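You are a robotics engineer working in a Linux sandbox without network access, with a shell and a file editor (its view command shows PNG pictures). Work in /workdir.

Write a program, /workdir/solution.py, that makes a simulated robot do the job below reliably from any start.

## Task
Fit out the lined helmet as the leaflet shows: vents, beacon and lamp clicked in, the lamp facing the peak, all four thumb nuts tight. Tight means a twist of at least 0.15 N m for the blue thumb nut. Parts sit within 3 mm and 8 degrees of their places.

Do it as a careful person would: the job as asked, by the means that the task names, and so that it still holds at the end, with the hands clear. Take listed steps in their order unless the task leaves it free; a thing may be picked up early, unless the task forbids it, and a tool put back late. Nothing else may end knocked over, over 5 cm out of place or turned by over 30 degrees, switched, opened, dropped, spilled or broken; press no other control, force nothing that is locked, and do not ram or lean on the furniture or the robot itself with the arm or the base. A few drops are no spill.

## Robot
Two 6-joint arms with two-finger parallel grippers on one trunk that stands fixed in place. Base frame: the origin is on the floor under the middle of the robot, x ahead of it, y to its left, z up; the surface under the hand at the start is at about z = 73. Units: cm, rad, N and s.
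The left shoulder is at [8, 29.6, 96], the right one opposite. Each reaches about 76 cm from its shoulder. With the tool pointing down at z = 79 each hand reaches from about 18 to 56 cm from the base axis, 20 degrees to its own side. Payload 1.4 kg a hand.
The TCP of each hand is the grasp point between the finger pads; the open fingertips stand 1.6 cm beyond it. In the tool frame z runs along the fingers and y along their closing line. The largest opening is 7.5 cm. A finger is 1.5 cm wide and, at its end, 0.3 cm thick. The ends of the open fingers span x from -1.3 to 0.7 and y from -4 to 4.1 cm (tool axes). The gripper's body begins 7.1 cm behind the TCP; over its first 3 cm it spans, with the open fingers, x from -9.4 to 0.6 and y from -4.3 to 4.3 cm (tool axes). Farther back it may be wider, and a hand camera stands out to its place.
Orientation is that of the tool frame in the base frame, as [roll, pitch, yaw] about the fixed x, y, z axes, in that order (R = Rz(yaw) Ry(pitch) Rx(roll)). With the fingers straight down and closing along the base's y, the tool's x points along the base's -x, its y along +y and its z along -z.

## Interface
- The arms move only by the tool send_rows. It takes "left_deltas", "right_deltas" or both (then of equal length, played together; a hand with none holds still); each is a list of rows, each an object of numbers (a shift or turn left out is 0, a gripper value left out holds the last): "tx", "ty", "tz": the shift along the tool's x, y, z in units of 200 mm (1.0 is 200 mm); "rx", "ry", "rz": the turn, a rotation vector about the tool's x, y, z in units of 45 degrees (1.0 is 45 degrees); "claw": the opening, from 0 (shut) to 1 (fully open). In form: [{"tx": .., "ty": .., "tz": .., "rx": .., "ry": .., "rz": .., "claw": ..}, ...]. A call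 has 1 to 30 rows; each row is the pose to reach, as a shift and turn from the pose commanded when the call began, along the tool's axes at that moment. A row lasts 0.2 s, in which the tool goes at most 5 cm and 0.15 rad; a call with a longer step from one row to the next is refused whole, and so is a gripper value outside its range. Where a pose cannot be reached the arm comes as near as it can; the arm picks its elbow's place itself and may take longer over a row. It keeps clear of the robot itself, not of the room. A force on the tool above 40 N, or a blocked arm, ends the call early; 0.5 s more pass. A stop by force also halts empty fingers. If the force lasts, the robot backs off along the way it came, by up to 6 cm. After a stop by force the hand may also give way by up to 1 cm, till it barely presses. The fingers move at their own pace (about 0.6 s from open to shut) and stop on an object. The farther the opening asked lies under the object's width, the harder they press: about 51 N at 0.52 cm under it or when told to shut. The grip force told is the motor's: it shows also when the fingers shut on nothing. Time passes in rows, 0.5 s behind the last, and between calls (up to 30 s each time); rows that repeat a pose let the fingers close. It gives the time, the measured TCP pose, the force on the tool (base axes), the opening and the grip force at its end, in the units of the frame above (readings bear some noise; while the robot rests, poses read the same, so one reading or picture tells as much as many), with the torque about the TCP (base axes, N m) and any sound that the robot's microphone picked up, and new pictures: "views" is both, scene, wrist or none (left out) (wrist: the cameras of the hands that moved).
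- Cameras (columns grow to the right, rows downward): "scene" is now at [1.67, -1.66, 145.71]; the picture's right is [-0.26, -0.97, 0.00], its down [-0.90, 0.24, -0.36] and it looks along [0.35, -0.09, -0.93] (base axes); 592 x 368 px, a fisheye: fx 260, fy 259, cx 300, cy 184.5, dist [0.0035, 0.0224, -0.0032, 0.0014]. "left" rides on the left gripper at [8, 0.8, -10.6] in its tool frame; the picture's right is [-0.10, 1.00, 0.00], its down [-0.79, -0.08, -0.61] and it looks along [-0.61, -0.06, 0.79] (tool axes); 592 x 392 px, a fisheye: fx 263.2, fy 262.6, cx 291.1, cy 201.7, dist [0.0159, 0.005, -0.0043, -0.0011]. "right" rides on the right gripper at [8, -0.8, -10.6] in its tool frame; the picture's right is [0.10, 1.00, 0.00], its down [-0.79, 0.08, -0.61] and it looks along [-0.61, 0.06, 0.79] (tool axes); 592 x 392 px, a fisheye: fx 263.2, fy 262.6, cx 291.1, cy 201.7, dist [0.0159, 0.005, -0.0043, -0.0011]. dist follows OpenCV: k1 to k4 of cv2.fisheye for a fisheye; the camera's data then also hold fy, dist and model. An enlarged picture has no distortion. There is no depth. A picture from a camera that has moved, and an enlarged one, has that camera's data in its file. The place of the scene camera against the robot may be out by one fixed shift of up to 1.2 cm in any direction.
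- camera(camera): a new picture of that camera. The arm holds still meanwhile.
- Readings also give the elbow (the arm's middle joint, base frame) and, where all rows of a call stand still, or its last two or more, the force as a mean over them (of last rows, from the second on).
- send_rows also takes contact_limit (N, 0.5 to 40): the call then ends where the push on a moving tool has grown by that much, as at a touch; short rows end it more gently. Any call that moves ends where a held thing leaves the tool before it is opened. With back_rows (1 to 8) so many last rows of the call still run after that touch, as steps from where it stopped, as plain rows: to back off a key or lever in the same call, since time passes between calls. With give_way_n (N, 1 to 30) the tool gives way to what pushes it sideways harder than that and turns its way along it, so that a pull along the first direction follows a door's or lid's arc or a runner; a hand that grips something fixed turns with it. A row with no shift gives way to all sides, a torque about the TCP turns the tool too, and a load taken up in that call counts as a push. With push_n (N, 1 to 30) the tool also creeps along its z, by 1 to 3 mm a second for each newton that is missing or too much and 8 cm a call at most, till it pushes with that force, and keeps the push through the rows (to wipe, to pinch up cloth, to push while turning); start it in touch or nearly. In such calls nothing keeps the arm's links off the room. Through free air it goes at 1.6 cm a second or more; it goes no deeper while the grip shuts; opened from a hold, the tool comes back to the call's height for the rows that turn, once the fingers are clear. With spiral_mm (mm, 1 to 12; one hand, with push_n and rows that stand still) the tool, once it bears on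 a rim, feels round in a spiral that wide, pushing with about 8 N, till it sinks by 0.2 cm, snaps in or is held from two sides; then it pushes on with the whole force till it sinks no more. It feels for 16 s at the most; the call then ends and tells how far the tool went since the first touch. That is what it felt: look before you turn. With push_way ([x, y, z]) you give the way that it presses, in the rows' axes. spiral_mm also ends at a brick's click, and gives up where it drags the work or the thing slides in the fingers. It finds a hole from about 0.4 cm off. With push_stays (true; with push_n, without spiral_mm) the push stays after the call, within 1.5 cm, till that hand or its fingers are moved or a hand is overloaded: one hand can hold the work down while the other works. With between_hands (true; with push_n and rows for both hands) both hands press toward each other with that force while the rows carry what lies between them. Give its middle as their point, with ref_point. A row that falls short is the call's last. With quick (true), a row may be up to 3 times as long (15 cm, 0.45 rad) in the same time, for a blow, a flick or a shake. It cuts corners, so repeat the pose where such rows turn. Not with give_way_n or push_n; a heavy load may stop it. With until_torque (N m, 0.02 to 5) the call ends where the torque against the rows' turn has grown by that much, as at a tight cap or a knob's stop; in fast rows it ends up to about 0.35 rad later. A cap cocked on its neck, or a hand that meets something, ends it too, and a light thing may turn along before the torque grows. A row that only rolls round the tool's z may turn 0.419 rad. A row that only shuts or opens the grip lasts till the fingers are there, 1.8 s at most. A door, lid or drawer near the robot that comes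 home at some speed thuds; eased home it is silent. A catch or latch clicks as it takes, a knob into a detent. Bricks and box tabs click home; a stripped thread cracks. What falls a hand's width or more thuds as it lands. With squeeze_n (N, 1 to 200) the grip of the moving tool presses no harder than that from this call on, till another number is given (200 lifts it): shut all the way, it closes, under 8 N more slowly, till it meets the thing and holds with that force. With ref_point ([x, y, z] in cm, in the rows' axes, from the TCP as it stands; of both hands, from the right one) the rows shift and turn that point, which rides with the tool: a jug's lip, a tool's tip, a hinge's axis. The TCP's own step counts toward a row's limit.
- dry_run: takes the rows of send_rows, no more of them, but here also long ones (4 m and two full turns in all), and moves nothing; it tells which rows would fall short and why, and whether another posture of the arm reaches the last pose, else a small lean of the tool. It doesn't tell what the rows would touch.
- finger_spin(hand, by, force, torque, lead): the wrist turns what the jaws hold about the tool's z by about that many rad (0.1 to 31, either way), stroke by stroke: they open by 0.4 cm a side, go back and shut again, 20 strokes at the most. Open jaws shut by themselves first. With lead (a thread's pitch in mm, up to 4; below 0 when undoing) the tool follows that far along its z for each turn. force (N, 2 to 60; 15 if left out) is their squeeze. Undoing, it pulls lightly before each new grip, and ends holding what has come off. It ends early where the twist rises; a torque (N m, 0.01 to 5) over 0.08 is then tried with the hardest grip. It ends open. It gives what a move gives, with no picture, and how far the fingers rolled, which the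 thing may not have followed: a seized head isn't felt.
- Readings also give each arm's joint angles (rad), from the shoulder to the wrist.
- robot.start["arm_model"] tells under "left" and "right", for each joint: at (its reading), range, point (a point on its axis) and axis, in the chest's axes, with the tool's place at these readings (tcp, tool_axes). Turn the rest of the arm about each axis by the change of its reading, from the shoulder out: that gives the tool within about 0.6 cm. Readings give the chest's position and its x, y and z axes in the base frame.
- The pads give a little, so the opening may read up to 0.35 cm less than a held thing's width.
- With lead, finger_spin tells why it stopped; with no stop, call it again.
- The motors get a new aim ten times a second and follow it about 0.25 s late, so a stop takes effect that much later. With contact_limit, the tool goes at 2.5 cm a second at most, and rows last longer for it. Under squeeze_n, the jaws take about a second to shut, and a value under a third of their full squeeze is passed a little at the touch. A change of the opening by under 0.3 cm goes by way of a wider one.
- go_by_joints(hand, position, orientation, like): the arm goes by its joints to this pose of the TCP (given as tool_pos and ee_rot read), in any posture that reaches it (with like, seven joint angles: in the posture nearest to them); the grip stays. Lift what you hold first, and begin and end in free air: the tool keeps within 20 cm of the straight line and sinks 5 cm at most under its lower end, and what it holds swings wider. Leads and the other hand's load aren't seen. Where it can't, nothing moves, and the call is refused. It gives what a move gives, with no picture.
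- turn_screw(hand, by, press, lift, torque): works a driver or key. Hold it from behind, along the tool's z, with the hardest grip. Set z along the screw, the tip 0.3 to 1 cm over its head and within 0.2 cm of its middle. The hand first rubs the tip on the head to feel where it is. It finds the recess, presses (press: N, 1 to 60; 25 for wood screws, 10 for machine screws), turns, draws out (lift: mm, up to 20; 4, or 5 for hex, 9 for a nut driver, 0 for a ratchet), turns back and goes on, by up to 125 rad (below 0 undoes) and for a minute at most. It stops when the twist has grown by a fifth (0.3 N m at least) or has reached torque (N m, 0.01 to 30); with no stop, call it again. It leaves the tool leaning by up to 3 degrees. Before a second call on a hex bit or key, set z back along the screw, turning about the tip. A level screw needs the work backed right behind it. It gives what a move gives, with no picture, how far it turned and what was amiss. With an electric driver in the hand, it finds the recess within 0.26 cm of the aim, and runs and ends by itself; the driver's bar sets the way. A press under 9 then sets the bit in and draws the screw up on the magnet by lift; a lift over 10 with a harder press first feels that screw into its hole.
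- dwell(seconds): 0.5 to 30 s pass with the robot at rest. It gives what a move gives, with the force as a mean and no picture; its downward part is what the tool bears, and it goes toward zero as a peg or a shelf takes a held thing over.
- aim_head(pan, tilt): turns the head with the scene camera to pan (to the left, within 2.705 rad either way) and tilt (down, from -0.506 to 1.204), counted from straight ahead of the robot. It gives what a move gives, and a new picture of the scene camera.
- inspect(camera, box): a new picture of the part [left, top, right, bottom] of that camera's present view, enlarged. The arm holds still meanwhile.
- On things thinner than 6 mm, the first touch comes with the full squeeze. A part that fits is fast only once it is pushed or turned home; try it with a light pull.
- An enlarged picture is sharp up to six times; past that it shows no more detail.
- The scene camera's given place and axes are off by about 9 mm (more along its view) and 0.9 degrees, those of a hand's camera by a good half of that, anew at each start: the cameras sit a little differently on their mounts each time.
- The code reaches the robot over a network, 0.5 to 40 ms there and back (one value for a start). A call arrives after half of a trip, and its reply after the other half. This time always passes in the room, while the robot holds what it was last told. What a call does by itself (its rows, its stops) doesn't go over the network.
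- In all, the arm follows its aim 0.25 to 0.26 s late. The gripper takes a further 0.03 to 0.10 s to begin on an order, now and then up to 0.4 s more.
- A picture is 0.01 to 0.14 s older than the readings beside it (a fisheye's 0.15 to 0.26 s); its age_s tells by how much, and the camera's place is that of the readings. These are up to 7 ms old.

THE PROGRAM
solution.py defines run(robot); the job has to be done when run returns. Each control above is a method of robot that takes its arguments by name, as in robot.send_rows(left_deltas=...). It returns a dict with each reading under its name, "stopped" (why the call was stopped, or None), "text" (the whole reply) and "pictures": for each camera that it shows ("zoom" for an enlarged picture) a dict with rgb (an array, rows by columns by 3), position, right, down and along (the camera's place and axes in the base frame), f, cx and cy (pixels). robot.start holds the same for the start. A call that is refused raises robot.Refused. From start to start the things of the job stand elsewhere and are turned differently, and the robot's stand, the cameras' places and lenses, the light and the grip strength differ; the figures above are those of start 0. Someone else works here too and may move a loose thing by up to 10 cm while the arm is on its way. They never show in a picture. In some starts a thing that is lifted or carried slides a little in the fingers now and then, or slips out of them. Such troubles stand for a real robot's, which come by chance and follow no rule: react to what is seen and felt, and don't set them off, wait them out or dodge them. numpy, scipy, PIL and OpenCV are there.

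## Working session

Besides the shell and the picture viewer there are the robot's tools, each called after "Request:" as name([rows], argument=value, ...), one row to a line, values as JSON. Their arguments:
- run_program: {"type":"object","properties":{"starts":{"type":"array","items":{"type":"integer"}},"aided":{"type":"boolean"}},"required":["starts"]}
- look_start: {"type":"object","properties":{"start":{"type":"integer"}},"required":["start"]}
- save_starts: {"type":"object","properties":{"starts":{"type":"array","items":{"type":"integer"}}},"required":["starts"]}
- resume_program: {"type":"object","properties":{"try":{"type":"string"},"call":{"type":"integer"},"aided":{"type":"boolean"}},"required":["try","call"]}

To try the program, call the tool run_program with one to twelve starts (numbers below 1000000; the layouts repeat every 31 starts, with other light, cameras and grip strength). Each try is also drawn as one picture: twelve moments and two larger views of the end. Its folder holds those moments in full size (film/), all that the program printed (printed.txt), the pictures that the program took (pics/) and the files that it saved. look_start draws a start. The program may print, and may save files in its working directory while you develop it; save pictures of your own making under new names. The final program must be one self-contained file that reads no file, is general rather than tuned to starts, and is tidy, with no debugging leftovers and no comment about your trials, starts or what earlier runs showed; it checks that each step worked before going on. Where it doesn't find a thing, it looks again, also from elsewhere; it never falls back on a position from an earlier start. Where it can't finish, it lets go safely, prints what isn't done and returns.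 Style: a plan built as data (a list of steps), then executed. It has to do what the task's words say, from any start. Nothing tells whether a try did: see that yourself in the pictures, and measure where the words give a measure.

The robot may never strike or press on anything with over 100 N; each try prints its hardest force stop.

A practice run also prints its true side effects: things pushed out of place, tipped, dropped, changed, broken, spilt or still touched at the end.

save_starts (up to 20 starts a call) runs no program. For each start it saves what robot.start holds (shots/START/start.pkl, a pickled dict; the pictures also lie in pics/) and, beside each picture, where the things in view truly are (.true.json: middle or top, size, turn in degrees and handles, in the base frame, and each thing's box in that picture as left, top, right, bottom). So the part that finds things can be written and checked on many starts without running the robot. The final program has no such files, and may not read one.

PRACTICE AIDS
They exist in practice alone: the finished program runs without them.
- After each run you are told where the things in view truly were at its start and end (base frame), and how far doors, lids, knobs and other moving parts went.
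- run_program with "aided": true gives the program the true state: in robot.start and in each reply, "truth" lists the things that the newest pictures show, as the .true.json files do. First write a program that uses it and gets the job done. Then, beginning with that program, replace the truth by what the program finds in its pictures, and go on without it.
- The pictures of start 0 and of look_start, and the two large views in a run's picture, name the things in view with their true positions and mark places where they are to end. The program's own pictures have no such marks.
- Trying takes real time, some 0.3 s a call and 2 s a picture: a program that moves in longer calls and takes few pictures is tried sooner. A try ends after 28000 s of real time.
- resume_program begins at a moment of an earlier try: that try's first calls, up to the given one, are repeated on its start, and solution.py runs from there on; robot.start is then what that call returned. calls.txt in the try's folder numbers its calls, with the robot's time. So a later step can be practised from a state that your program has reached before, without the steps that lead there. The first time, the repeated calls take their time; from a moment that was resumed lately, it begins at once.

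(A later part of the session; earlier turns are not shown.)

```bash
cd /workdir && cat src/h_skills.py src/i_fitting.py
```

```text
# ---------------------------------------------------------------------------- handling parts

def refit(thing, picture, spread, blockers, axes=np.eye(3), start=None):
    """Fits a part near its known pose. The spread holds for its middle."""
    middle, shape = pose(thing.kind.middle), thing.kind.vivid if thing.middle[2] > ON_HELMET else thing.kind.shape
    fit = fit_edges(moved(shape, inv(middle)), thing.frame @ middle, picture, spread, axes, blockers,
                    (0.15 + max(spread[:3]), 0.3, 0.2, 0.15, 0.1, 0.05), None if start is None else start @ middle)
    return Fit(fit.frame @ inv(middle), fit.support, fit.edges)


def settled(thing, frame):
    """A part's newly found pose, spun like its old one and laid flat where it nearly lies so."""
    kind = thing.kind
    turn = kind.like(frame[:3, :3], thing.frame[:3, :3])
    if norm(rotvec(kind.topple(turn))) < 5 * DEG:
        turn = kind.topple(turn) @ turn
    return pose(carry(frame, kind.middle), turn) @ pose(-kind.middle)


def widest(arm, tool, width, obstacles, most=AMPLE):
    """The widest opening that leaves the fingers room at a pose."""
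    openings = width + np.linspace(most, SNUG, 7)
    room = arm.room(np.tile(arm.solve(tool)[0], (7, 1)), openings, obstacles, 0.4)
    return openings[np.argmax(room >= np.minimum(room[-1], 0.4) - 0.03)]


def vantage(bench, arm, thing, tool, opening):
    """A roomy pose of the tool, as near to a given one as may be, from which the hand's camera sees a part.

    After looks that missed their part, it is sought farther off. The beacon's dome alone does not show how it lies.
    """
    shares = np.linspace(np.clip(0.25 * (bench.misses - 1), 0, 0.6), 1, 1200)[:, None]
    tools = nudged(tool, RANDOM.normal(shares * (0, 0, 8, 0, 0, 0), shares * np.repeat([5, 0.5], 3)))
    q, slack = arm.solve(tools)
    for other in tools[(slack > 0.04) & (arm.room(q, opening, bench.obstacles(arm), 1) > 0.8)]:
        view, blockers = Picture(arm.lens, other @ arm.mount), bench.screens(arm, other, opening) + bench.others(thing)
        is_end_on = thing.kind is BEACON and angle(view.eye - thing.middle, thing.frame[:3, 2]) < 35 * DEG
        if not is_end_on and in_sight(view, thing, blockers):
            return other
    return tool


def watch(bench, arm, thing, tool, opening=None):
    """Brings a hand near a pose and looks at a part from there. Gives the step to how it truly lies."""
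    bench.park(but=arm)
    arm.go(vantage(bench, arm, thing, tool, opening or arm.opening), bench.obstacles(arm), opening)
    picture = arm.look(ball(thing.middle, thing.kind.radius + 1.5))
    fit = locate(thing.kind, picture, thing.middle, 1.5, bench.screens(arm) + bench.others(thing), thing.frame[:3, :3])
    bench.misses = bench.misses + 1 if fit.support < 0.45 else 0
    if bench.misses:
        bench.loose.remove(thing)
        known = list(bench.loose)
        bench.survey([ball(thing.middle, 13)], arm)
        for found in [other for other in bench.lying_about(thing.kind) if other not in known][:1]:
            bench.loose[bench.loose.index(found)], thing.frame, thing.is_exact = thing, found.frame, False
        return np.full(6, np.inf)
    seen = Thing(thing.kind, settled(thing, fit.frame))
    turn = thing.kind.difference(seen.frame[:3, :3], thing.frame[:3, :3])
    thing.is_exact &= norm(seen.middle - thing.middle) < 1 and turn < 6 * DEG
    if thing.is_exact and fit.support > 0.65:
        arm.calibration.learn([seen.middle], [thing.middle])
        seen.frame = settled(thing, arm.camera @ inv(picture.frame) @ fit.frame)
    before, thing.frame = thing.frame, grounded(thing.kind, seen.frame, arm.camera[:3, 3])
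    return step_between(before, thing.frame)


def shove(bench, thing, push, leeway):
    """Pushes a part, if it lies where it was thought to, and looks where it has gone."""
    arm, lift = push.arm, way_up(push.tool, push.way)
    arm.grip(0)
    step = watch(bench, arm, thing, shifted(push.tool, lift))
    if norm(step[:3]) < 0.3 + leeway and norm(step[3:]) < 20 * DEG:
        arm.go(shifted(push.tool, lift), bench.obstacles(arm))
        arm.glide(push.tool, pace=0.4)
        thing.frame, thing.is_exact = shifted(thing.frame, push.length * push.way), False
        arm.glide(shifted(push.tool, (push.length + RUN_UP) * push.way), pace=0.2)
        arm.back_off(-RUN_UP * push.way)
        arm.back_off(lift)
        watch(bench, arm, thing, arm.tool)


def approach(bench, transfer, leeway):
    """Brings a hand over a part and looks at it. Tells whether the grasp that was planned will do."""
    arm, thing, opening = transfer.arm, transfer.thing, transfer.width + AMPLE
    tool = thing.frame @ transfer.grasp
    lift = 4 * way_back(tool)
    step = watch(bench, arm, thing, shifted(tool, lift), opening)
    tool = thing.frame @ transfer.grasp
    q, slack = arm.solve(shifted(tool, np.outer([0, 0.5], lift)))
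    room = arm.room(q, transfer.width + SNUG, bench.obstacles(arm, but=thing), 0.5, caution=3)
    if norm(step[:3]) > 0.8 or norm(step[3:]) > 0.15 + leeway or slack.min() < 0.035 or room.min() < 0.05 - leeway / 3:
        return False
    if norm(step_between(arm.tool, shifted(tool, lift)) * np.repeat([1, 10], 3)) > 1.5:
        arm.go(shifted(tool, lift / 2), bench.obstacles(arm))
    return True


def sight_part(bench, arm, thing):
    """Where the hand's camera finds the part that the fingers are about to take, unless it is hidden."""
    blockers = bench.screens(arm) + bench.others(thing) + SURFACES[1:]
    for doubt, enough in ((1, 0.6), (3, 0.4)):
        picture = arm.look(ball(thing.middle, thing.kind.radius + 0.5))
        fit = refit(thing, picture, np.r_[0.3, 0.3, doubt * np.array([0.1, 0.005, 0.005, 0.015])], blockers)
        if fit.edges < 20 or fit.support > enough:
            return thing.frame if fit.edges < 20 else settled(thing, fit.frame)
        arm.rest()
    raise Trouble(f"the {thing.kind.name} is not where it was")


def take_hold(bench, arm, thing, grasp, width):
    """Steers the fingers round a part by sight and shuts them. Gives the part's pose in the tool."""
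    kind, tool = thing.kind, thing.frame @ grasp
    opening = widest(arm, tool, width, bench.obstacles(arm))
    arm.glide(shifted(tool, 1.8 * way_back(tool)), opening=opening)
    for stage in range(4):
        frame = sight_part(bench, arm, thing)
        tool, thing.frame = frame @ grasp, grounded(kind, frame, arm.camera[:3, 3])
        gap = carry(tool, PAD) - carry(arm.tool, PAD)
        if stage == 0:
            arm.glide(shifted(tool, 0.05 * Z), pace=0.4)
        elif norm(gap) > 0.17 and stage < 3:
            arm.inch(carry(arm.tool, PAD), gap, [1, 3, 4])
        else:
            break
    arm.grip(0, squeeze=12)
    arm.grip(0)
    if abs(arm.opening + 0.15 - width) > 0.4:
        arm.grip(opening)
        raise Trouble(f"the fingers missed the {kind.name}")
    return shifted(inv(grasp), gap @ arm.tool[:3, :3] * (1, 0, 1))


def pick(bench, transfer):
    arm, thing = transfer.arm, transfer.thing
    bench.loose.remove(thing)
    arm.load = Thing(thing.kind, take_hold(bench, arm, thing, transfer.grasp, transfer.width))
    arm.taken_at = thing.frame @ transfer.grasp
    arm.back_off(4 * way_back(arm.tool))
    check_load(bench, arm)


def let_go(bench, arm, way):
    arm.glide(arm.tool)
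    arm.load = None
    arm.grip(arm.opening + 0.45)
    arm.grip(widest(arm, arm.tool, arm.opening - 0.3, bench.obstacles(arm)) + 0.1)
    arm.back_off(way)


def set_down(bench, arm, tool):
    """Puts the held part on the bench, with the tool as near to a pose as the bench lets it."""
    lowest = np.r_[carry(arm.load.frame, arm.load.kind.points), hand_balls(arm.opening)[0]]
    tool = shifted(tool, -Z * clearances(SURFACES, carry(tool, lowest), 0).min())
    arm.go(shifted(tool, 3.5 * way_back(tool)), bench.obstacles(arm))
    arm.glide(shifted(tool, 0.6 * Z))
    arm.glide(shifted(tool, -0.1 * Z), pace=0.2)
    thing = Thing(arm.load.kind, tool @ arm.load.frame)
    let_go(bench, arm, 4 * way_back(tool))
    bench.loose.append(thing)


def check_load(bench, arm):
    """Looks how the part sits in the fingers now, and tells whether it is made out.

    A change counts only if it explains the picture clearly better.
    """
    kind, tool = arm.load.kind, arm.tool
    if arm.opening < 0.5:
        arm.load = None
        raise Trouble(f"the {kind.name} slipped out of the fingers")
    thing, blockers = Thing(kind, tool @ arm.load.frame), bench.screens(arm.holding(None))
    picture, spread = arm.look(ball(thing.middle, kind.radius + 0.5)), np.array([0.12, 0.05, 0.12, 0.01, 0.04, 0.01])
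    fits = [(0, refit(thing, picture, spread / 1000, blockers, tool[:3, :3])),
            (0.05, refit(thing, picture, spread, blockers, tool[:3, :3]))]
    if fits[1][1].support < 0.75:
        patch = Patch(picture, kind, thing.middle, 1.5, blockers)
        for _, turn in likely_turns(patch, about(tool[:3, 1], range(-60, 61, 6)) @ thing.frame[:3, :3], 4):
            start = pose(picture.eye + patch.range * patch.match(turn)[1] - turn @ kind.middle, turn)
            fit = refit(thing, picture, (0.6, 0.1, 0.6, 0.06, 0.4, 0.06), blockers, tool[:3, :3], start)
            fits.append((0.17 if fit.support > 0.62 else 1, fit))
    fit = max(fits, key=lambda entry: entry[1].support - entry[0])[1]
    if fit.support > 0.4 and fit.edges > 25:
        arm.load.frame = inv(tool) @ fit.frame
    return fit.support > 0.4


# ---------------------------------------------------------------------------- calibration

def fingertips(arm):
    """Where the hand's camera sees the fingertips: pairs of a point of the tool and a ray in the camera's axes."""
    pictures, openings = [], []
    arm.travel(PARKED - 0.55 * np.eye(6)[3], [])
    for opening in (WIDE_OPEN, 1.6, 4.4):
        arm.grip(opening)
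        pictures.append(arm.look(carry(arm.tool, [(0.6, y, 1.6) for y in (-5.5, 5.5)])))
        openings.append(arm.opening)
    shades = np.array([cv2.GaussianBlur(picture.rgb.mean(2), (0, 0), 1) for picture in pictures])
    behind, pairs = shades.max(0), []
    for picture, shade, opening in zip(pictures, shades, openings):
        black = np.median(shade[shade < 0.75 * behind])
        mask = (shade < (behind + black) / 2) & (shade < 0.85 * behind)
        _, labels, stats, middles = cv2.connectedComponentsWithStats(mask.astype(np.uint8))
        largest = np.argsort(-stats[1:, cv2.CC_STAT_AREA])[:2] + 1
        for side, label in zip((-1, 1), sorted(largest, key=lambda label: middles[label, 0])):
            rows, columns = np.nonzero(labels == label)
            pixel = np.array([columns[rows < rows.min() + 2].mean(), rows.min() - 0.5])
            pairs.append(((0.6, side * (opening / 2 + 0.18), 1.6), picture.rays(pixel) @ picture.frame[:3, :3]))
    return np.array(pairs)


class Calibration:
    """Learns the errors of an arm's readings and of its camera's mount from what that camera sees."""
    SPREAD = np.repeat([0.6, 0.012, 0.035, 1, 0.015, 0.003], [3, 3, 6, 3, 4, 2])

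    def __init__(self, arm, stand):
        self.arm, self.stand, self.tips = arm, stand, fingertips(arm)
        self.errors, self.sights = np.zeros(len(self.SPREAD)), np.zeros((0, 12))
        self.learn([], [])

    def misfit(self, errors):
        arm, (joints, seen, true) = self.arm, np.split(self.sights, (6, 9), axis=1)
        arm.mount, arm.offsets, arm.sag = nudged(MOUNTS[arm.name], errors[:6]), errors[6:12], errors[15:19]
        arm.stand = nudged(np.eye(4), np.r_[errors[12:15], errors[19:], 0]) @ self.stand
        gaps = [errors / self.SPREAD / 2, (unit(carry(inv(arm.mount), self.tips[:, 0])) - self.tips[:, 1]) / 0.001]
        if len(joints):
            gaps.append((carry(arm.tool_at(joints) @ arm.mount, seen[:, None])[:, 0] - true) / 0.1)
        return np.concatenate(gaps, axis=None)

    def learn(self, seen, true):
        """Takes in that some points, as the camera now sees them, truly lie elsewhere."""
        for point, place in zip(seen, true):
            self.sights = np.vstack([self.sights, np.r_[self.arm.joints, carry(inv(self.arm.camera), point), place]])
        self.errors = least_squares(self.misfit, self.errors, x_scale=self.SPREAD, loss="soft_l1").x
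        self.misfit(self.errors)


def spread_out(points, count):
    """The numbers of some points that lie far apart, beginning with the one in the middle."""
    chosen = [norm(points - points.mean(0), axis=1).argmin()]
    while len(chosen) < min(count, len(points)):
        chosen.append(norm(points[:, None] - points[chosen], axis=2).min(1).argmax())
    return chosen


def calibrate(bench, name):
    """Shows a hand's camera its fingers, the helmet from several sides and parts all over the bench."""
    arm, views = next(arm for arm in bench.arms if arm.name == name), 0
    arm.calibration = Calibration(arm, bench.stand)
    choices, steep = viewpoints(arm, CROWN + 2 * Y, bench.obstacles(arm), (21, 30), 5, count=8000)
    choices = choices[steep > min(0.55, np.median(steep))]
    choices, marks = choices[spread_out(choices / (choices.std(0) + 0.05), 14)], CROWN + 18 * circle(3)
    for q in [choices[0], *sorted(choices[1:7], key=lambda q: q[5]), *choices[7:]]:
        arm.travel(q, bench.obstacles(arm), WIDE_OPEN)
        arm.rest()
        picture, doubt = arm.look(CROWN + 2 * Y + 9.5 * circle(12)), 1 if views < 2 else 0.5
        fit = seek_helmet(picture, np.eye(4), np.repeat([1.3, 0.035], 3) * doubt, fingers(arm.tool, arm.opening))
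        if fit.support > 0.55 and fit.edges > 120:
            arm.calibration.learn(carry(fit.frame, marks), marks)
            views += 1
        if views == 7:
            break
    if views < 4:
        raise Trouble(f"the {name} hand's camera does not make out the helmet")
    things = [thing for thing in bench.loose if thing.is_exact and arm.side * thing.middle[1] < 10]
    for number in spread_out(np.array([CROWN, *(thing.middle for thing in things)]), 5):
        if number:
            thing = things[number - 1]
            choices, steep = viewpoints(arm, thing.middle, bench.obstacles(arm), (17, 22), 2.5)
            if len(choices) and thing in bench.loose:
                watch(bench, arm, thing, arm.tool_at(choices[np.abs(steep - 0.75).argmin()]), WIDE_OPEN)
    bench.park()


# ---------------------------------------------------------------------------- fitting parts

THREAD_LENGTH, NEARLY_DOWN = 0.47, 0.22
TIGHT, IDLE_TWIST = 0.15, 0.04


def sight_helmet(bench, arm, focus, blockers=()):
    """Where the hand's camera finds the helmet, and the picture, which also shows a point of it."""
    picture = arm.look(carry(bench.helmet, np.r_[ball(focus, 2), CROWN + circle(8) * (6.5, 5, 0)]))
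    blockers = [*blockers, *fingers(arm.tool, arm.opening), *(moved(arm.load.shape, arm.tool) if arm.load else [])]
    fit = refind_helmet(picture, bench.helmet, bench.fitted, (0.15, 0.15, 0.1, 0.003, 0.003, 0.008), blockers)
    if fit.edges < 25:
        return bench.helmet, picture
    if fit.support < 0.4:
        raise Trouble("the helmet is not made out from the hand")
    if fit.support > 0.6 and fit.edges > 200:
        bench.helmet = levelled(fit.frame)
    return fit.frame, picture


def offset(bench, arm, target):
    """From the held part to its place on the helmet, as the hand's camera sees it."""
    helmet, _ = sight_helmet(bench, arm, target[:3, 3])
    return (helmet @ target - arm.tool @ arm.load.frame)[:3, 3]


def line_up(bench, arm, target, depth):
    """Brings the held part just over its seat, then lowers it into the mouth with the shoulder alone."""
    arm.glide(shifted(bench.helmet @ target, (depth + 0.45) * Z) @ inv(arm.load.frame), pace=0.4)
    for tolerance in (0.05, 0.06, 0.07, 0.08, 0.09, 0.1, 0.12, np.inf):
        gap = offset(bench, arm, target) + depth * Z
        place = carry(arm.tool, arm.load.frame[:3, 3])
        rise = arm.levers(place)[1] / arm.levers(place)[1, 2]
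        aside = gap - rise * gap[2]
        if gap[2] > -0.06 and tolerance < 1:
            arm.inch(place, rise * (gap[2] + 0.35), [1])
        elif norm(aside) > tolerance:
            arm.inch(place, aside, [1, 3, 4])
        else:
            break
    arm.inch(place, rise * (gap[2] - 0.35), [1])


def lower_in(bench, arm, target, depth, height):
    """Feeds the held part into its seat till it stands no higher than so far over it. Gives the way that is left."""
    arm.heard = ""
    for aside in (np.zeros(3), np.zeros(3), *0.15 * circle(5)):
        if not check_load(bench, arm):
            raise Trouble(f"the {arm.load.kind.name} is not made out in the fingers")
        line_up(bench, arm, shifted(target, aside), depth)
        gap, stirs = offset(bench, arm, target), 0
        while stirs < 3:
            arm.glide(shifted(arm.tool, np.maximum(gap, (-9, -9, -0.6))), pace=0.2, press=1)
            before, gap = gap, offset(bench, arm, target)
            if gap[2] > -height and norm(gap[:2]) < 0.25 or "snap" in arm.heard:
                return gap
            if gap[2] < before[2] + 0.2:
                stirs += 1
                loop = circle(8) * (0.1 + 0.08 * stirs) + gap * (1, 1, 0)
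                arm.follow(shifted(arm.tool, loop), press=1.5)
        arm.back_off((gap[2] + depth + 1) * Z)
    raise Trouble(f"the {arm.load.kind.name} does not go into its seat")


def clear_of(kind):
    """The way up that takes the fingertips above a fitted part."""
    return (kind.points[:, 2].max() + 1.3) * Z


def leave_fitted(bench, arm, frame, play):
    """Lets go of a part on the helmet and checks that it stays so near to a pose. If not, it counts as loose."""
    thing = Thing(arm.load.kind, frame)
    let_go(bench, arm, clear_of(thing.kind))
    bench.fitted.append(thing)
    seen, helmet = measure(bench, arm, thing)
    if norm((seen - frame)[:3, 3]) > play or thing.kind.difference(seen[:3, :3], frame[:3, :3]) > 12 * DEG:
        bench.fitted.remove(thing)
        bench.loose.append(Thing(thing.kind, helmet @ seen))
        raise Trouble(f"the {thing.kind.name} does not sit right")


def measure(bench, arm, thing, spread=(0.2, 0.2, 0.1, 0.05, 0.05, 0.05)):
    """The pose of a fitted part on the helmet, and the helmet's pose, as the hand's camera sees them."""
    with bench.without(thing):
        helmet, picture = sight_helmet(bench, arm, thing.middle, [thing.hull.moved(bench.helmet)])
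        blockers = fingers(arm.tool, arm.opening) + moved(bench.tall_things(), helmet @ inv(bench.helmet))
    fit = refit(Thing(thing.kind, helmet @ thing.frame), picture, spread, blockers)
    if fit.support < 0.35:
        raise Trouble(f"the {thing.kind.name} is not seen in its place")
    return inv(helmet) @ fit.frame, helmet


def bear_down(arm, way, forces):
    """Presses the held part the rest of its way, harder and harder till it snaps or the fingers meet the helmet."""
    home = shifted(arm.tool, way)
    with suppress(Trouble):
        for force in forces:
            if "snap" not in arm.heard:
                arm.glide(home, pace=0.2, press=force)
        arm.glide(shifted(home, (arm.tool - home)[:3, 3]))


def plug_in(bench, arm, target, seat):
    """Presses a vent, the beacon or the lamp into its socket. It is never pulled back, for the helmet would follow."""
    try:
        bear_down(arm, lower_in(bench, arm, target, seat.depth, seat.depth - 0.05), (9, 13, 17))
    except Trouble:
        if "snap" not in arm.heard:
            raise
    if "snap" not in arm.heard:
        return leave_fitted(bench, arm, shifted(seat.frame, 0.4 * Z), 0.55)
    bench.fitted.append(Thing(arm.load.kind, seat.frame, is_fast=True))
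    with bench.without(bench.fitted[-1]):
        let_go(bench, arm, clear_of(arm.load.kind))


def press_home(bench, thing, seat):
    """Takes a part that has not snapped in anew and presses it harder."""
    arm, grasp, width = plan_hold(bench, thing, seat)
    bench.park(but=arm)
    with arm.trying(bench.helmet @ seat.frame @ grasp):
        arm.go(shifted(bench.helmet @ seat.frame @ grasp, 2 * Z), bench.obstacles(arm), width + 1)
        arm.heard = ""
        for force in (12, 15, 18):
            seen, helmet = measure(bench, arm, thing)
            with bench.without(thing):
                take_hold(bench, arm, Thing(thing.kind, helmet @ pose(seen[:3, 3], seat.frame[:3, :3])), grasp, width)
                bear_down(arm, (seat.frame - seen)[:3, 3], (force, force + 4))
                let_go(bench, arm, clear_of(thing.kind))
            if "snap" in arm.heard:
                return
        if measure(bench, arm, thing)[0][2, 3] > seat.frame[2, 3] + 0.15:
            raise Trouble(f"the {thing.kind.name} does not click in")


def put_on_studs(bench, arm, target, seat):
    """Lays the rail or the peak over its two studs."""
    gap = lower_in(bench, arm, target, seat.depth, 0.5)
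    arm.glide(shifted(arm.tool, gap), pace=0.2, press=1)
    leave_fitted(bench, arm, seat.frame, 0.6)


def start_nut(bench, arm, target, seat):
    """Sets a thumb nut on its stud."""
    lower_in(bench, arm, target, seat.depth, (THREAD_LENGTH + seat.depth) / 2)
    leave_fitted(bench, arm, shifted(seat.frame, THREAD_LENGTH * Z), 0.6)


def turn_once(arm, tools, height):
    """Grips a thumb nut at some height over its seat and turns it by a stroke or till it is tight.

    Gives the poses that lead back, and the twist at the end.
    """
    at, twist, last = 0, 0, len(tools) - 1
    press = 2 * (height > THREAD_LENGTH - 0.07)
    arm.grip(0)
    while at < last and twist < 2 * TIGHT:
        onward = min(at + (last if height > NEARLY_DOWN else 4 if twist < 0.7 * TIGHT else 1), last)
        arm.follow(tools[at + 1:onward + 1], press=press)
        at, twist = onward, arm.twist() - IDLE_TWIST
    if press:
        arm.glide(arm.tool)
    return tools[at - 1::-1], twist


def tighten(bench, nut, seat):
    """Runs a thumb nut down stroke by stroke, till it twists back clearly harder than is asked for."""
    arm, stroke = plan_stroke(bench, nut, seat)
    tools, spread = bench.helmet @ seat.frame @ stroke, (0.03, 0.03, 0.2, 0.03, 0.03, 0.03)
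    bench.park(but=arm)
    opening = min(widest(arm, tool, 2.2, bench.obstacles(arm, but=nut), 1.4) for tool in tools)
    with arm.trying(tools[len(tools) // 2]):
        arm.go(shifted(tools[0], (seat.depth + 1.2) * Z), bench.obstacles(arm), opening)
        for _ in range(16):
            seen, helmet = measure(bench, arm, nut, spread)
            height = seen[2, 3] - seat.frame[2, 3]
            nut.frame = shifted(seat.frame, np.clip(height, 0, THREAD_LENGTH) * Z)
            tools = helmet @ pose(seen[:3, 3]) @ stroke
            arm.glide(tools[0], pace=0.4)
            for _ in range(round(np.clip(7 * height, 0.7, 1.5) * 360 / STROKE_STEP / (len(tools) - 1))):
                back, twist = turn_once(arm, tools, height)
                if twist >= 2 * TIGHT and height <= NEARLY_DOWN:
                    let_go(bench, arm, clear_of(NUT))
                    if measure(bench, arm, nut, spread)[0][2, 3] > seat.frame[2, 3] + 0.2:
                        raise Trouble("the thumb nut is stuck above its seat")
                    return
                arm.grip(opening)
                arm.follow(back)
                if twist > 3 * TIGHT:
                    break
        raise Trouble("the thumb nut does not get tight")
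```

```bash
cd /workdir && cat src/j_job.py src/g_plan.py
```

```text
# ---------------------------------------------------------------------------- the job

def fetch(bench, kind, plan):
    """Takes up a part. If need be it is first sought, shoved within reach, or set down and taken anew."""
    for count in range(25):
        if bench.missing(kind):
            search(bench, [kind])
        if not bench.lying_about(kind):
            raise Trouble(f"a {kind.name} is not to be found")
        transfer = choose_transfer(bench, kind, plan)
        if np.isinf(transfer.cost):
            if not bring_near(bench, transfer.thing):
                break
            continue
        with transfer.arm.trying(transfer.thing.frame @ transfer.grasp):
            if approach(bench, transfer, leeway=0.07 * (count % 5)):
                pick(bench, transfer)
                if transfer.is_last:
                    return transfer
                set_down(bench, transfer.arm, transfer.target @ inv(transfer.arm.load.frame))
    raise Trouble(f"no hand can take the {kind.name}")


def bring_near(bench, thing):
    """Shoves a part to where it is easier to take, and tells whether there was a way to.

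    Where the fingertips would do that poorly, the rail serves as a rake.
    """
    arms, aims, count = bench.arms, ways_out(bench, thing), 0
    rails = [rail for rail in bench.lying_about(RAIL) if rail is not thing]
    bare = plan_shove(bench, thing, aims, [(arm, None) for arm in arms]).cost
    if rails and bare > 2:
        costs = rake_costs(bench, thing, aims)
        plan = partial(plan_chain, bench, ends=2 * costs)
        if costs.min() < bare - 1 and np.isfinite(plan(rails[0]).cost):
            arms = [fetch(bench, RAIL, plan).arm]
    while count < 10:
        push = plan_shove(bench, thing, ways_out(bench, thing), [(arm, arm.load) for arm in arms])
        if np.isinf(push.cost):
            break
        shove(bench, thing, push, leeway=0.1 * (count % 3))
        count += 1
        if thing not in bench.loose:
            break
    if arms[0].load:
        check_load(bench, arms[0])
        set_down(bench, arms[0], arms[0].taken_at)
    return count > 0


def gather(bench):
    """Seeks the parts that are hidden from the head, and brings those nearer that a hand can hardly take."""
    if any(map(bench.missing, KIT)):
        search(bench)
    for thing in list(bench.loose):
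        for _ in range(3):
            if thing in bench.loose and take_costs(bench, thing) > 3.5 and not bring_near(bench, thing):
                break


def fit_part(bench, kind, seat, put, fasten):
    """Puts a part in its seat unless one is there already, and makes it fast."""
    if not bench.fitted_at(seat):
        transfer = fetch(bench, kind, partial(plan_seating, bench, seat=seat))
        arm, over = transfer.arm, shifted(bench.helmet @ transfer.target, (seat.depth + 1.1) * Z)
        with arm.trying(bench.helmet @ transfer.target @ transfer.grasp):
            arm.go(over @ inv(arm.load.frame), bench.obstacles(arm))
            put(bench, arm, transfer.target, seat)
    thing = bench.fitted_at(seat)
    if fasten and not thing.is_fast:
        fasten(bench, thing, seat)
        thing.frame, thing.is_fast = seat.frame, True


@dataclass(eq=False)
class Step:
    title: str
    skill: object
    details: tuple

    def is_undone(self, bench):
        """Whether the part that this step fits is off its seat or loose on it."""
        if self.skill is not fit_part:
            return False
        _, seat, _, fasten = self.details
        return not bench.fitted_at(seat) or bool(fasten) and not bench.fitted_at(seat).is_fast


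def fitting(title, kind, place, depth, put, fasten=None):
    seat = Seat(pose(place, about(Z, 0 if kind.is_round else -90)), depth)
    return Step(title, fit_part, (kind, seat, put, fasten))


PLAN = [
    Step("find the helmet and the parts", look_round, ()),
    Step("learn where the left hand truly is", calibrate, ("left",)),
    Step("learn where the right hand truly is", calibrate, ("right",)),
    Step("bring every part within reach", gather, ()),
    fitting("click in the far front vent", VENT, (5.2, -2.8, 14.24), 0.78, plug_in, press_home),
    fitting("click in the far rear vent", VENT, (5.2, 3.2, 14.24), 0.78, plug_in, press_home),
    fitting("click in the near front vent", VENT, (-5.2, -2.8, 14.24), 0.78, plug_in, press_home),
    fitting("click in the near rear vent", VENT, (-5.2, 3.2, 14.24), 0.78, plug_in, press_home),
    fitting("click in the beacon", BEACON, (0, 9.4, 14.24), 0.78, plug_in, press_home),
    fitting("lay the rail on its studs", RAIL, (0, 0, 14.8), 1.8, put_on_studs),
    fitting("screw the rail's rear thumb nut tight", NUT, (0, 4.2, 15.7), 0.9, start_nut, tighten),
    fitting("screw the rail's front thumb nut tight", NUT, (0, -4.2, 15.7), 0.9, start_nut, tighten),
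    fitting("lay the peak on its studs", PEAK, (0, -9, 13), 2.1, put_on_studs),
    fitting("screw the peak's far thumb nut tight", NUT, (3.8, -9, 14.2), 0.9, start_nut, tighten),
    fitting("screw the peak's near thumb nut tight", NUT, (-3.8, -9, 14.2), 0.9, start_nut, tighten),
    fitting("click in the lamp, facing the peak", LAMP, (0, 0, 15.78), 0.72, plug_in, press_home),
    Step("check that every part is in its place", look_round, ()),
]


def make_safe(bench):
    """Frees both hands, puts what they hold back on the bench and parks them. A part that is stuck is left."""
    for arm in bench.arms:
        arm.rest()
        if arm.opening < 0.5:
            arm.load = None
        elif not arm.load and arm.is_gripping:
            arm.grip(arm.opening + 1)
        if arm.room(arm.joints, arm.opening, bench.obstacles(arm)) < 1:
            way = 3 * (Z if carry(arm.tool, PAD)[2] > ON_HELMET else way_back(arm.tool))
            arm.back_off(way)
            if arm.load and arm.is_held_back():
                let_go(bench, arm, way)
        if arm.load:
            set_down(bench, arm, arm.taken_at)
    bench.park()


def carry_out(bench, step, attempts=6):
    """Does a step, after each mishap from a fresh look. Tells whether it got done."""
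    for attempt in range(attempts):
        try:
            if attempt:
                make_safe(bench)
                look_round(bench)
            step.skill(bench, *step.details)
            return True
        except Exception as trouble:
            print(f"{step.title}: {trouble}")
    return False


def run(robot):
    bench, due = Bench(robot), PLAN
    for _ in range(2 * len(PLAN)):
        if not due or not carry_out(bench, due[0]):
            break
        bench.heed_pops()
        due = [step for step in PLAN if step in due[1:] or step.is_undone(bench)]
    if due:
        print("Not done: " + "; ".join(step.title for step in due))
    carry_out(bench, Step("clear the hands", make_safe, ()))
# ---------------------------------------------------------------------------- choosing grasps

TIP_CORNERS = np.array([(x, 0, FINGER[0][0]) for x in FINGER[0][1:3]])
SNUG, AMPLE = 0.6, 1.8
REGRASP_COST = 3
SEAT_LEANS = np.array([0, 2, 5, 8])
STROKE_STEP = 7.5
RUN_UP = 0.5


@dataclass(eq=False)
class Seat:
    """A part's place on the helmet, and how far the part goes down from where it first can touch."""
    frame: np.ndarray
    depth: float


@dataclass
class Transfer:
    """One pick and place: the tool's pose in the part, and the part's pose on the bench or at last on its seat."""
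    thing: Thing
    arm: Arm
    grasp: np.ndarray
    width: float
    target: np.ndarray
    is_last: bool
    cost: float


@dataclass
class Shove:
    """One push along the bench: where the tool starts, and which way and how far the part goes."""
    arm: Arm
    tool: np.ndarray
    way: np.ndarray
    length: float
    cost: float


@cache
def grasps(kind):
    """The tool's poses in a part, by grasp and spin, with the grips that they use."""
    found = {}
    for number, grip in enumerate(kind.grips):
        ahead = np.cross(grip.closing, Y if grip.closing is X else X)
        for side, pitch in product((1, -1), range(0, 360, 5)):
            closing = side * grip.closing
            turn = np.c_[np.cross(closing, ahead), closing, ahead] @ about(Y, pitch)
            place, tips = np.array(grip.centre, float), (TIP_CORNERS - PAD) @ turn[2]
            if turn[2, 2] < -0.3:
                place[2] = max(place[2], grip.band[0] - tips.min())
            elif turn[2, 2] > 0.3:
                place[2] = min(place[2], grip.band[1] - tips.max())
            tool = pose(place, turn) @ pose(-PAD)
            points, radii = hand_balls(grip.width + SNUG)
            if clearances(kind.shape, carry(tool, points), radii, 1).min() > 0.1:
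                found.setdefault((number, *(turn[2] if kind.is_round else turn).round(3).ravel()), (tool, grip))
    tools, grips = zip(*found.values())
    return pose(turn=kind.spins) @ np.array(tools)[:, None], grips


def way_back(tool):
    """The way by which the hand comes to the bench and leaves it."""
    return unit(Z - tool[..., :3, 2])


def awkwardness(arm, tools, widths, retreat, obstacles=None):
    """How near poses of the tool come to the arm's limits and to obstacles; infinite where it fails."""
    q, slack = arm.solve(np.array([tools, shifted(tools, retreat)]))
    slack = slack.min(0)
    cost = np.where(slack > 0.06, 2 * ramp(slack, 0.35, 0.06) ** 2 + 0.5 * angle(tools[:, :3, 2], -Z) ** 2, np.inf)
    for tool in arm.shunned:
        is_near = norm((tools - tool)[:, :3, 3], axis=1) < 2.5
        cost += 2.5 * is_near * ramp(norm((tools - tool)[:, :3, :3], axis=(1, 2)), 1.4, 0.4)
    if obstacles is not None:
        for angles, spare, least in ((q[0], SNUG, 0.1), (q.mean(0), SNUG, 0.1), (q[1], SNUG, 0.1), (q[0], AMPLE, -9)):
            open_ = np.flatnonzero(np.isfinite(cost))
            room = arm.room(angles[open_], widths[open_] + spare, obstacles, 0.5, caution=3) if len(open_) else 0
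            cost[open_] += np.where(room > least, 0.7 * ramp(room, 0.5, max(least, -0.2)), np.inf)
    return cost


def sockets_in_view(arm, tools, widths):
    """How many of the helmet's sockets the hand's camera sees past the fingers."""
    eye = arm.mount[:3, 3]
    sights = carry(inv(tools), [(x, y, SOCKET_HEIGHT) for x, y, _ in SOCKETS]) - eye
    _, y, z = np.moveaxis(eye + sights * (0.6 - eye[0]) / np.minimum(sights[..., :1], -0.1), -1, 0)
    return ((z > 3) | (z > -5) & (np.abs(y) > widths[:, None] / 2 + 1.5 - 0.45 * z)).sum(1)


def grasp_costs(arm, kind, frames, obstacles=None, seat=None):
    """The cost of each grasp and spin of a part, at poses that differ only in place and heading."""
    tools, grips = grasps(kind)
    widths = np.array([grip.width for grip in grips])
    down = tools[..., :3, :3].swapaxes(-1, -2) @ -frames[0, 2, :3]
    usable = (down[..., 2] > 0.5) & (np.abs(down[..., 1]) < (0.7 if obstacles else 0.4))
    grasp, spin = np.nonzero(usable & np.array([[grip.fits or seat is None] for grip in grips]))
    placed = (frames[:, None] @ tools[grasp, spin]).reshape(-1, 4, 4)
    retreat = 4 * way_back(placed) if seat is None else (seat.depth + 1.2) * Z
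    cost = awkwardness(arm, placed, np.tile(widths[grasp], len(frames)), retreat, obstacles)
    cost += 4 * placed[:, 2, 1] ** 2 + np.tile(np.array([grip.cost for grip in grips])[grasp], len(frames))
    if seat is not None:
        rise = np.arcsin(unit(carry(placed, arm.mount[:3, 3]) - frames[0, :3, 3])[:, 2])
        cost += 10 * ramp(rise, 40 * DEG, 10 * DEG) ** 2 + np.where(rise > 10 * DEG, 0, np.inf)
        cost += 1.5 * kind.is_round * ramp(rise, 60 * DEG, 80 * DEG)
        cost += 6 * ramp(sockets_in_view(arm, placed, widths[grasp]), 4, 0) ** 3
    costs = np.full((len(frames), *usable.shape), np.inf)
    costs[:, grasp, spin] = cost.reshape(len(frames), -1)
    return costs


def free_places(bench, thing):
    """Points of the bench, well away from its edges, where a part may be set down to be taken anew."""
    points = np.array(list(product(np.arange(-15, 13, 2.5), np.arange(-52.5, 50, 2.5), [0.0])))
    points[:, 2] = floor_under(points)
    size = min(thing.kind.radius, 3)
    floors = floor_under(points[:, None] + (size + 0.9) * circle(8))
    points = points[(floors == points[:, 2:]).all(1) & (points[:, 2] <= BOARD_TOP)]
    room = clearances(neighbours(bench, thing), points + 0.7 * Z, size, thing.kind.radius + 1)
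    places = []
    for number in np.argsort(norm(points, axis=1) / 100 - room - points[:, 2]):
        if room[number] > 1.2 and all(norm(points[number] - place) > 8 for place in places):
            places.append(points[number])
    return places[:20]


def neighbours(bench, thing):
    return bench.others(thing) + PEGS + SURFACES[2:] + HELMET[:1] + [bench.leaflet]


def lies_free(bench, thing, frame):
    """Whether a part at a pose would lie on one level and clear of everything else."""
    points = carry(frame, thing.kind.hull.points)
    return np.ptp(floor_under(points)) == 0 and clearances(neighbours(bench, thing), points, 0).min() > 1


def grasp_table(bench, thing, frames, seat=None):
    """The costs of holding a part at some poses, clear of obstacles: by pose, by arm and grasp, and by spin."""
    return np.hstack([grasp_costs(arm.holding(None), thing.kind, frames, bench.obstacles(arm, thing, parked=True), seat)
                      for arm in bench.arms])


def plan_chain(bench, thing, ends, targets=None):
    """The first transfer of the cheapest chain to a good hold on a part; its cost is infinite if there is none.

    The ends tell by arm and grasp what it costs to end with that hold, the targets where the tool then goes.
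    """
    kind, (tools, grips) = thing.kind, grasps(thing.kind)
    by_spin = grasp_table(bench, thing, thing.frame[None])[0]
    take, places = by_spin.min(1), free_places(bench, thing)

    def transfer(column, target, is_last, cost):
        arm, grasp = divmod(column, len(grips))
        tool = tools[grasp, by_spin[column].argmin()]
        return Transfer(thing, bench.arms[arm], tool, grips[grasp].width, target @ inv(tool), is_last, cost)

    column = (take + ends).argmin()
    best = transfer(column, np.eye(4) if targets is None else targets[column], True, (take + ends).min())
    if places and best.cost > take.min() + REGRASP_COST + ends.min():
        groups = [np.array([kind.lying(turn, place) for turn in kind.headings(rest, 30) for place in places])
                  for rest in kind.rests]
        frames, spins = np.concatenate(groups), {}
        table = np.block([[grasp_costs(arm, kind, group).min(2) for arm in bench.arms] for group in groups]) + 0.6
        if kind.radius > 3:
            table[[not lies_free(bench, thing, frame) for frame in frames]] = np.inf
        for _ in range(120):
            onward = ends
            for _ in range(3):
                by_way_of = table + REGRASP_COST + (table + onward).min(1, keepdims=True)
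                onward = np.minimum(onward, by_way_of.min(0))
            number, column = np.unravel_index((take + by_way_of).argmin(), table.shape)
            cost = take[column] + by_way_of[number, column]
            if cost >= best.cost:
                break
            if number in spins:
                return transfer(column, frames[number] @ tools[column % len(grips), spins[number][column]], False, cost)
            checked = grasp_table(bench, thing, frames[[number]])[0]
            table[number], spins[number] = checked.min(1), checked.argmin(1)
    return best


def plan_seating(bench, thing, seat):
    """The first transfer toward a seat. If that is hard to reach, the part may lean some degrees toward the robot."""
    frames = nudged(seat.frame, np.outer(SEAT_LEANS, np.r_[0, 0, 0, -DEG * Y]))
    costs = np.hstack([grasp_table(bench, thing, bench.helmet @ frame[None], seat)[0] + lean
                       for frame, lean in zip(frames, SEAT_LEANS)])
    tools = np.hstack([frame @ np.tile(grasps(thing.kind)[0], (2, 1, 1, 1)) for frame in frames])
    return plan_chain(bench, thing, costs.min(1), tools[np.arange(len(costs)), costs.argmin(1)])


def choose_transfer(bench, kind, plan):
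    """The transfer of the handiest part of a kind. Those by the helmet go first, before more is in their way."""
    things = bench.lying_about(kind)
    near = [thing for thing in things if abs(thing.middle[1]) < 22]
    behind = [thing for thing in near if thing.middle[0] > 0]
    return min(map(plan, behind or near or things), key=lambda transfer: transfer.cost)


def plan_hold(bench, thing, seat):
    """The best hold on a part that stands in its seat, a little higher than to pick it up."""
    (tools, grips), costs = grasps(thing.kind), grasp_table(bench, thing, bench.helmet @ seat.frame[None], seat)
    arm, grasp, spin = np.unravel_index(costs.argmin(), (2, *tools.shape[:2]))
    if np.isinf(costs.min()):
        raise Trouble(f"no hand can press the {thing.kind.name}")
    return bench.arms[arm], shifted(tools[grasp, spin], 0.2 * Z), grips[grasp].width


def plan_stroke(bench, nut, seat):
    """The arm that best turns a nut on its stud, and the tool's poses in the nut through one clockwise stroke."""
    tools, choices = grasps(NUT)[0], []
    costs = grasp_table(bench, nut, bench.helmet @ seat.frame[None], seat)[0]
    for count in range(2, 10):
        windows = np.arange(len(ROUND))[:, None] - np.arange(count)
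        total = costs[:, windows].mean(2) + 0.3 * costs[:, windows].max(2) + 8 / (count - 1)
        choices.append((total.min(), count, *np.unravel_index(total.argmin(), (2, *tools.shape[:2]))))
    cost, count, arm, grasp, first = min(choices)
    if np.isinf(cost):
        raise Trouble("no hand can turn the thumb nut")
    return bench.arms[arm], pose(turn=about(Z, np.arange(2 * count - 1) * -STROKE_STEP)) @ tools[grasp, first]


# ---------------------------------------------------------------------------- choosing shoves

def take_costs(bench, thing, shifts=np.zeros((1, 3))):
    """How hard a part would be to take if it were shifted by so much."""
    return grasp_table(bench, thing, shifted(thing.frame, shifts)).min((1, 2))


def free_run(bench, thing, way):
    """How far a part can slide one way before it meets something or an edge."""
    points, lengths = carry(thing.frame, thing.kind.hull.points[::3]), np.arange(0, 22, 0.25)
    floor = floor_under(thing.middle)
    around = neighbours(bench, thing) + WALLS + [solid for solid in SURFACES if solid.bounds[1][2] > floor]
    room = clearances(around, points + lengths[:, None, None] * way, 0, 1).min(1)
    free = (room > min(room[0], 0) - 0.05) & (floor_under(thing.middle + np.outer(lengths + 0.7, way)) == floor)
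    return lengths[np.minimum.accumulate(free)].max(initial=0)


def ways_out(bench, thing):
    """Shifts that would make a part clearly easier to take even if it strays a little, each with its cost."""
    ways = circle(12)
    runs = [free_run(bench, thing, way) for way in ways]
    shifts = np.array([np.zeros(3)] + [way * min(run, length) for way, run in zip(ways, runs)
                                       for length in (1, 2, 3.2, 4.8, 7, 10, 14, 20) if run > 0.75 * length])
    toil = norm(shifts, axis=1) / 8
    costs = take_costs(bench, thing, shifts) + toil
    found = {}
    for number in np.argsort(costs)[:20]:
        if costs[number] < costs[0] - 1:
            way = tuple(unit(shifts[number]).round(2))
            cost = np.minimum(take_costs(bench, thing, shifts[number] + 0.35 * circle(3)), 7).mean() + toil[number]
            found[way] = min(found.get(way, (np.inf,)), (cost, number))
    return [(cost, shifts[number]) for cost, number in sorted(found.values())[:5] if cost < costs[0] - 1]


def touching(thing, way, probe, height, turns):
    """Poses of the tool at which some of its points touch a part from behind, and how poorly each would push."""
    axes, under = np.c_[way, np.cross(Z, way), Z], np.r_[thing.middle[:2], floor_under(thing.middle)]
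    part = (carry(thing.frame, thing.kind.points) - under) @ axes
    ahead, aside, up = np.moveaxis(probe @ (np.swapaxes(turns, 1, 2) @ axes), -1, 0)
    lift = height - up.min(1)
    low, lowest = (up + lift[:, None] < max(level, height + 0.4) for level in (part[:, 2].max(), 0))
    front, foot = (np.where(some, ahead, -np.inf).max(1) for some in (low, lowest))
    face = low & (ahead > front[:, None] - 0.25)
    left, right = np.where(face, aside, -np.inf).max(1), np.where(face, aside, np.inf).min(1)
    places = under + np.c_[part[:, 0].min() - front, -(left + right) / 2, lift] @ axes.T
    return pose(places, turns), 2 * ramp(left - right, 3, 0.3) ** 2 + 3 * ramp(front - foot, 0.2, 1.2)


def way_up(tool, way):
    """The way by which the hand leaves the bench without catching a part that it has pushed."""
    back = way_back(tool)
    return 3 * unit(back - np.multiply.outer(np.maximum(back @ way, 0), way))


def best_shove(bench, arm, load, thing, shift):
    """Searches the turns of the tool for the best one to shove a part with; the cost is infinite if none does."""
    way, obstacles = unit(shift), bench.obstacles(arm, but=thing, parked=True)
    opening, height = (RAKE_GRIP.width, 0.6) if load else (0, 0.4)
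    finger = np.linspace(FINGER_POINTS[:24], FINGER_POINTS[6:30], 3, endpoint=False).reshape(-1, 3) + Y * opening / 2
    probe = np.concatenate([finger, finger * (1, -1, 1), *([carry(load.frame, load.kind.samples)] if load else [])])
    turns = Rotation.random(6000, random_state=RANDOM).as_matrix()
    turns = turns[turns[:, 2, 2] < -0.2]
    for spread in (0.12, 0.06, 0.03, 0.015, 0):
        tools, costs = touching(thing, way, probe, height, turns)
        tools = shifted(tools, np.array([-RUN_UP * way, shift])[:, None])
        q, slack = arm.solve(np.r_[tools, shifted(tools, way_up(tools, way))])
        slack, room = slack.min(0), np.full(len(turns), -9.0)
        some = np.argsort(-np.minimum(slack, 0.1), kind="stable")[:500]
        room[some] = arm.holding(load).room(q[:, some], opening, obstacles, height, caution=3).min(0)
        fault = np.maximum(0.06 - slack, 0) * 5 + np.maximum(0.1 - room, 0)
        costs += ramp(slack, 0.3, 0.06) + 1.5 * ramp(room, height, 0.1) + 50 * fault + 9 * (fault > 0)
        best = np.argsort(costs)[:15]
        turns = np.r_[turns[best], rot(RANDOM.normal(0, spread, (150, 3))) @ turns[np.tile(best, 10)]]
    return Shove(arm, tools[0, best[0]], way, norm(shift), np.inf if fault[best[0]] else costs[best[0]])


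def plan_shove(bench, thing, aims, hands):
    """The best first shove on one of the ways out, by one of some pairs of an arm and its load."""
    best = Shove(None, None, None, 0, np.inf)
    for (cost, shift), (arm, load), share in product(aims, hands, (1, 0.3)):
        handicap = cost - aims[0][0] + 2 * (share < 1)
        if handicap < best.cost:
            shove = best_shove(bench, arm, load, thing, unit(shift) * min(norm(shift), share * (5 if load else 3)))
            shove.cost += handicap
            best = min(best, shove, key=lambda shove: shove.cost)
    return best


def rake_costs(bench, thing, aims):
    """By arm and grasp, how poorly the rail would shove a part if it stuck out ahead of the fingers."""
    tools, grips = grasps(RAIL)
    costs = np.full((2, len(grips)), np.inf)
    for (side, arm), pitch in product(enumerate(bench.arms), (35, 45)):
        chosen = np.isclose(tools[:, 0, 0, 2], np.sin(pitch * DEG)) & (tools[:, 0, 2, 2] < 0) & (tools[:, 0, 0, 0] < 0)
        for grasp in np.flatnonzero(chosen & [grip is RAKE_GRIP for grip in grips]):
            costs[side, grasp] = plan_shove(bench, thing, aims, [(arm, Thing(RAIL, inv(tools[grasp, 0])))]).cost
    return costs.ravel()
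```

```bash
cd /workdir && cat /tmp/a.py | head -40; cat tools/hard.py | head -60
```

```text
exec(open('/workdir/tools/hard.py').read())
for s,b,t in cases():
    o=[]; t0=time.time(); m=t.middle; hands=[(a,None) for a in b.arms]
    if take_costs(b,t)<3.5: continue
    else:
        sh=ways_out(b,t); c=plan_shove(b,t,sh,hands).cost; o.append(f'bare {c:.1f}')
        if c>2:
            e=rake_costs(b,t,sh); tr=plan_chain(b,b.lying_about(RAIL)[0],e); o.append(f'RAKE {e[e<99]} chain {tr.cost:.1f} {tr.is_last}')
            a,g=divmod(e.argmin(),len(e)//2)
            if e.min()<c-1: hands=[(b.arms[a],Thing(RAIL,inv(grasps(RAIL)[0][g,0])))]
        for i in range(7):
            v=plan_shove(b,t,ways_out(b,t),hands)
            if v.cost>99: break
            o.append(f'{v.arm.name[0]}{v.way[:2]*v.length}c{v.cost:.1f}t{angle(v.tool[:3,2],-Z)/DEG:.0f}'); t.frame=shifted(t.frame,v.way*v.length)
    print(s,t.kind.name,m[:2],*o,f'take {take_costs(b,t)[0]:.1f} all {plan_seating(b,t,seat_of(t.kind)).cost:.1f}',f'{time.time()-t0:.0f}s',flush=True)
exec(open('/workdir/tools/off.py').read())
def up(k,x,y,z=0): return Thing(k,k.lying(np.eye(3),np.array([x,y,z])))
def cases():
    for s,t in [(1,up(VENT,16.5,7.6)),(2,up(VENT,16.9,3.9)),(2,up(NUT,15.5,-7.7)),(3,up(NUT,14.4,-0.8)),(7,up(VENT,15.07,4.7)),(9,BEACON),(12,up(VENT,13.9,-5.9)),(12,up(NUT,-19.8,-31.7)),(13,up(NUT,-20.8,-38.4)),(13,up(NUT,-20.3,-6.6)),(14,up(VENT,16.3,9.1)),(14,up(VENT,11.9,30.4,1.2)),(14,RAIL),(15,up(VENT,13.8,-4.1))]:
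        b=restore(sorted(glob.glob(f'/workdir/runs/019_start{s}/ck*.pkl'))[0])[0]
        if isinstance(t,Kind): t=b.lying_about(t)[0]
        b.loose=[o for o in b.loose if norm(o.middle-t.middle)>2 and o.middle[2]>0]+[t]; yield s,b,t
def seat_of(k): return [s.details[1] for s in PLAN[4:-1] if s.details[0] is k][0]
```

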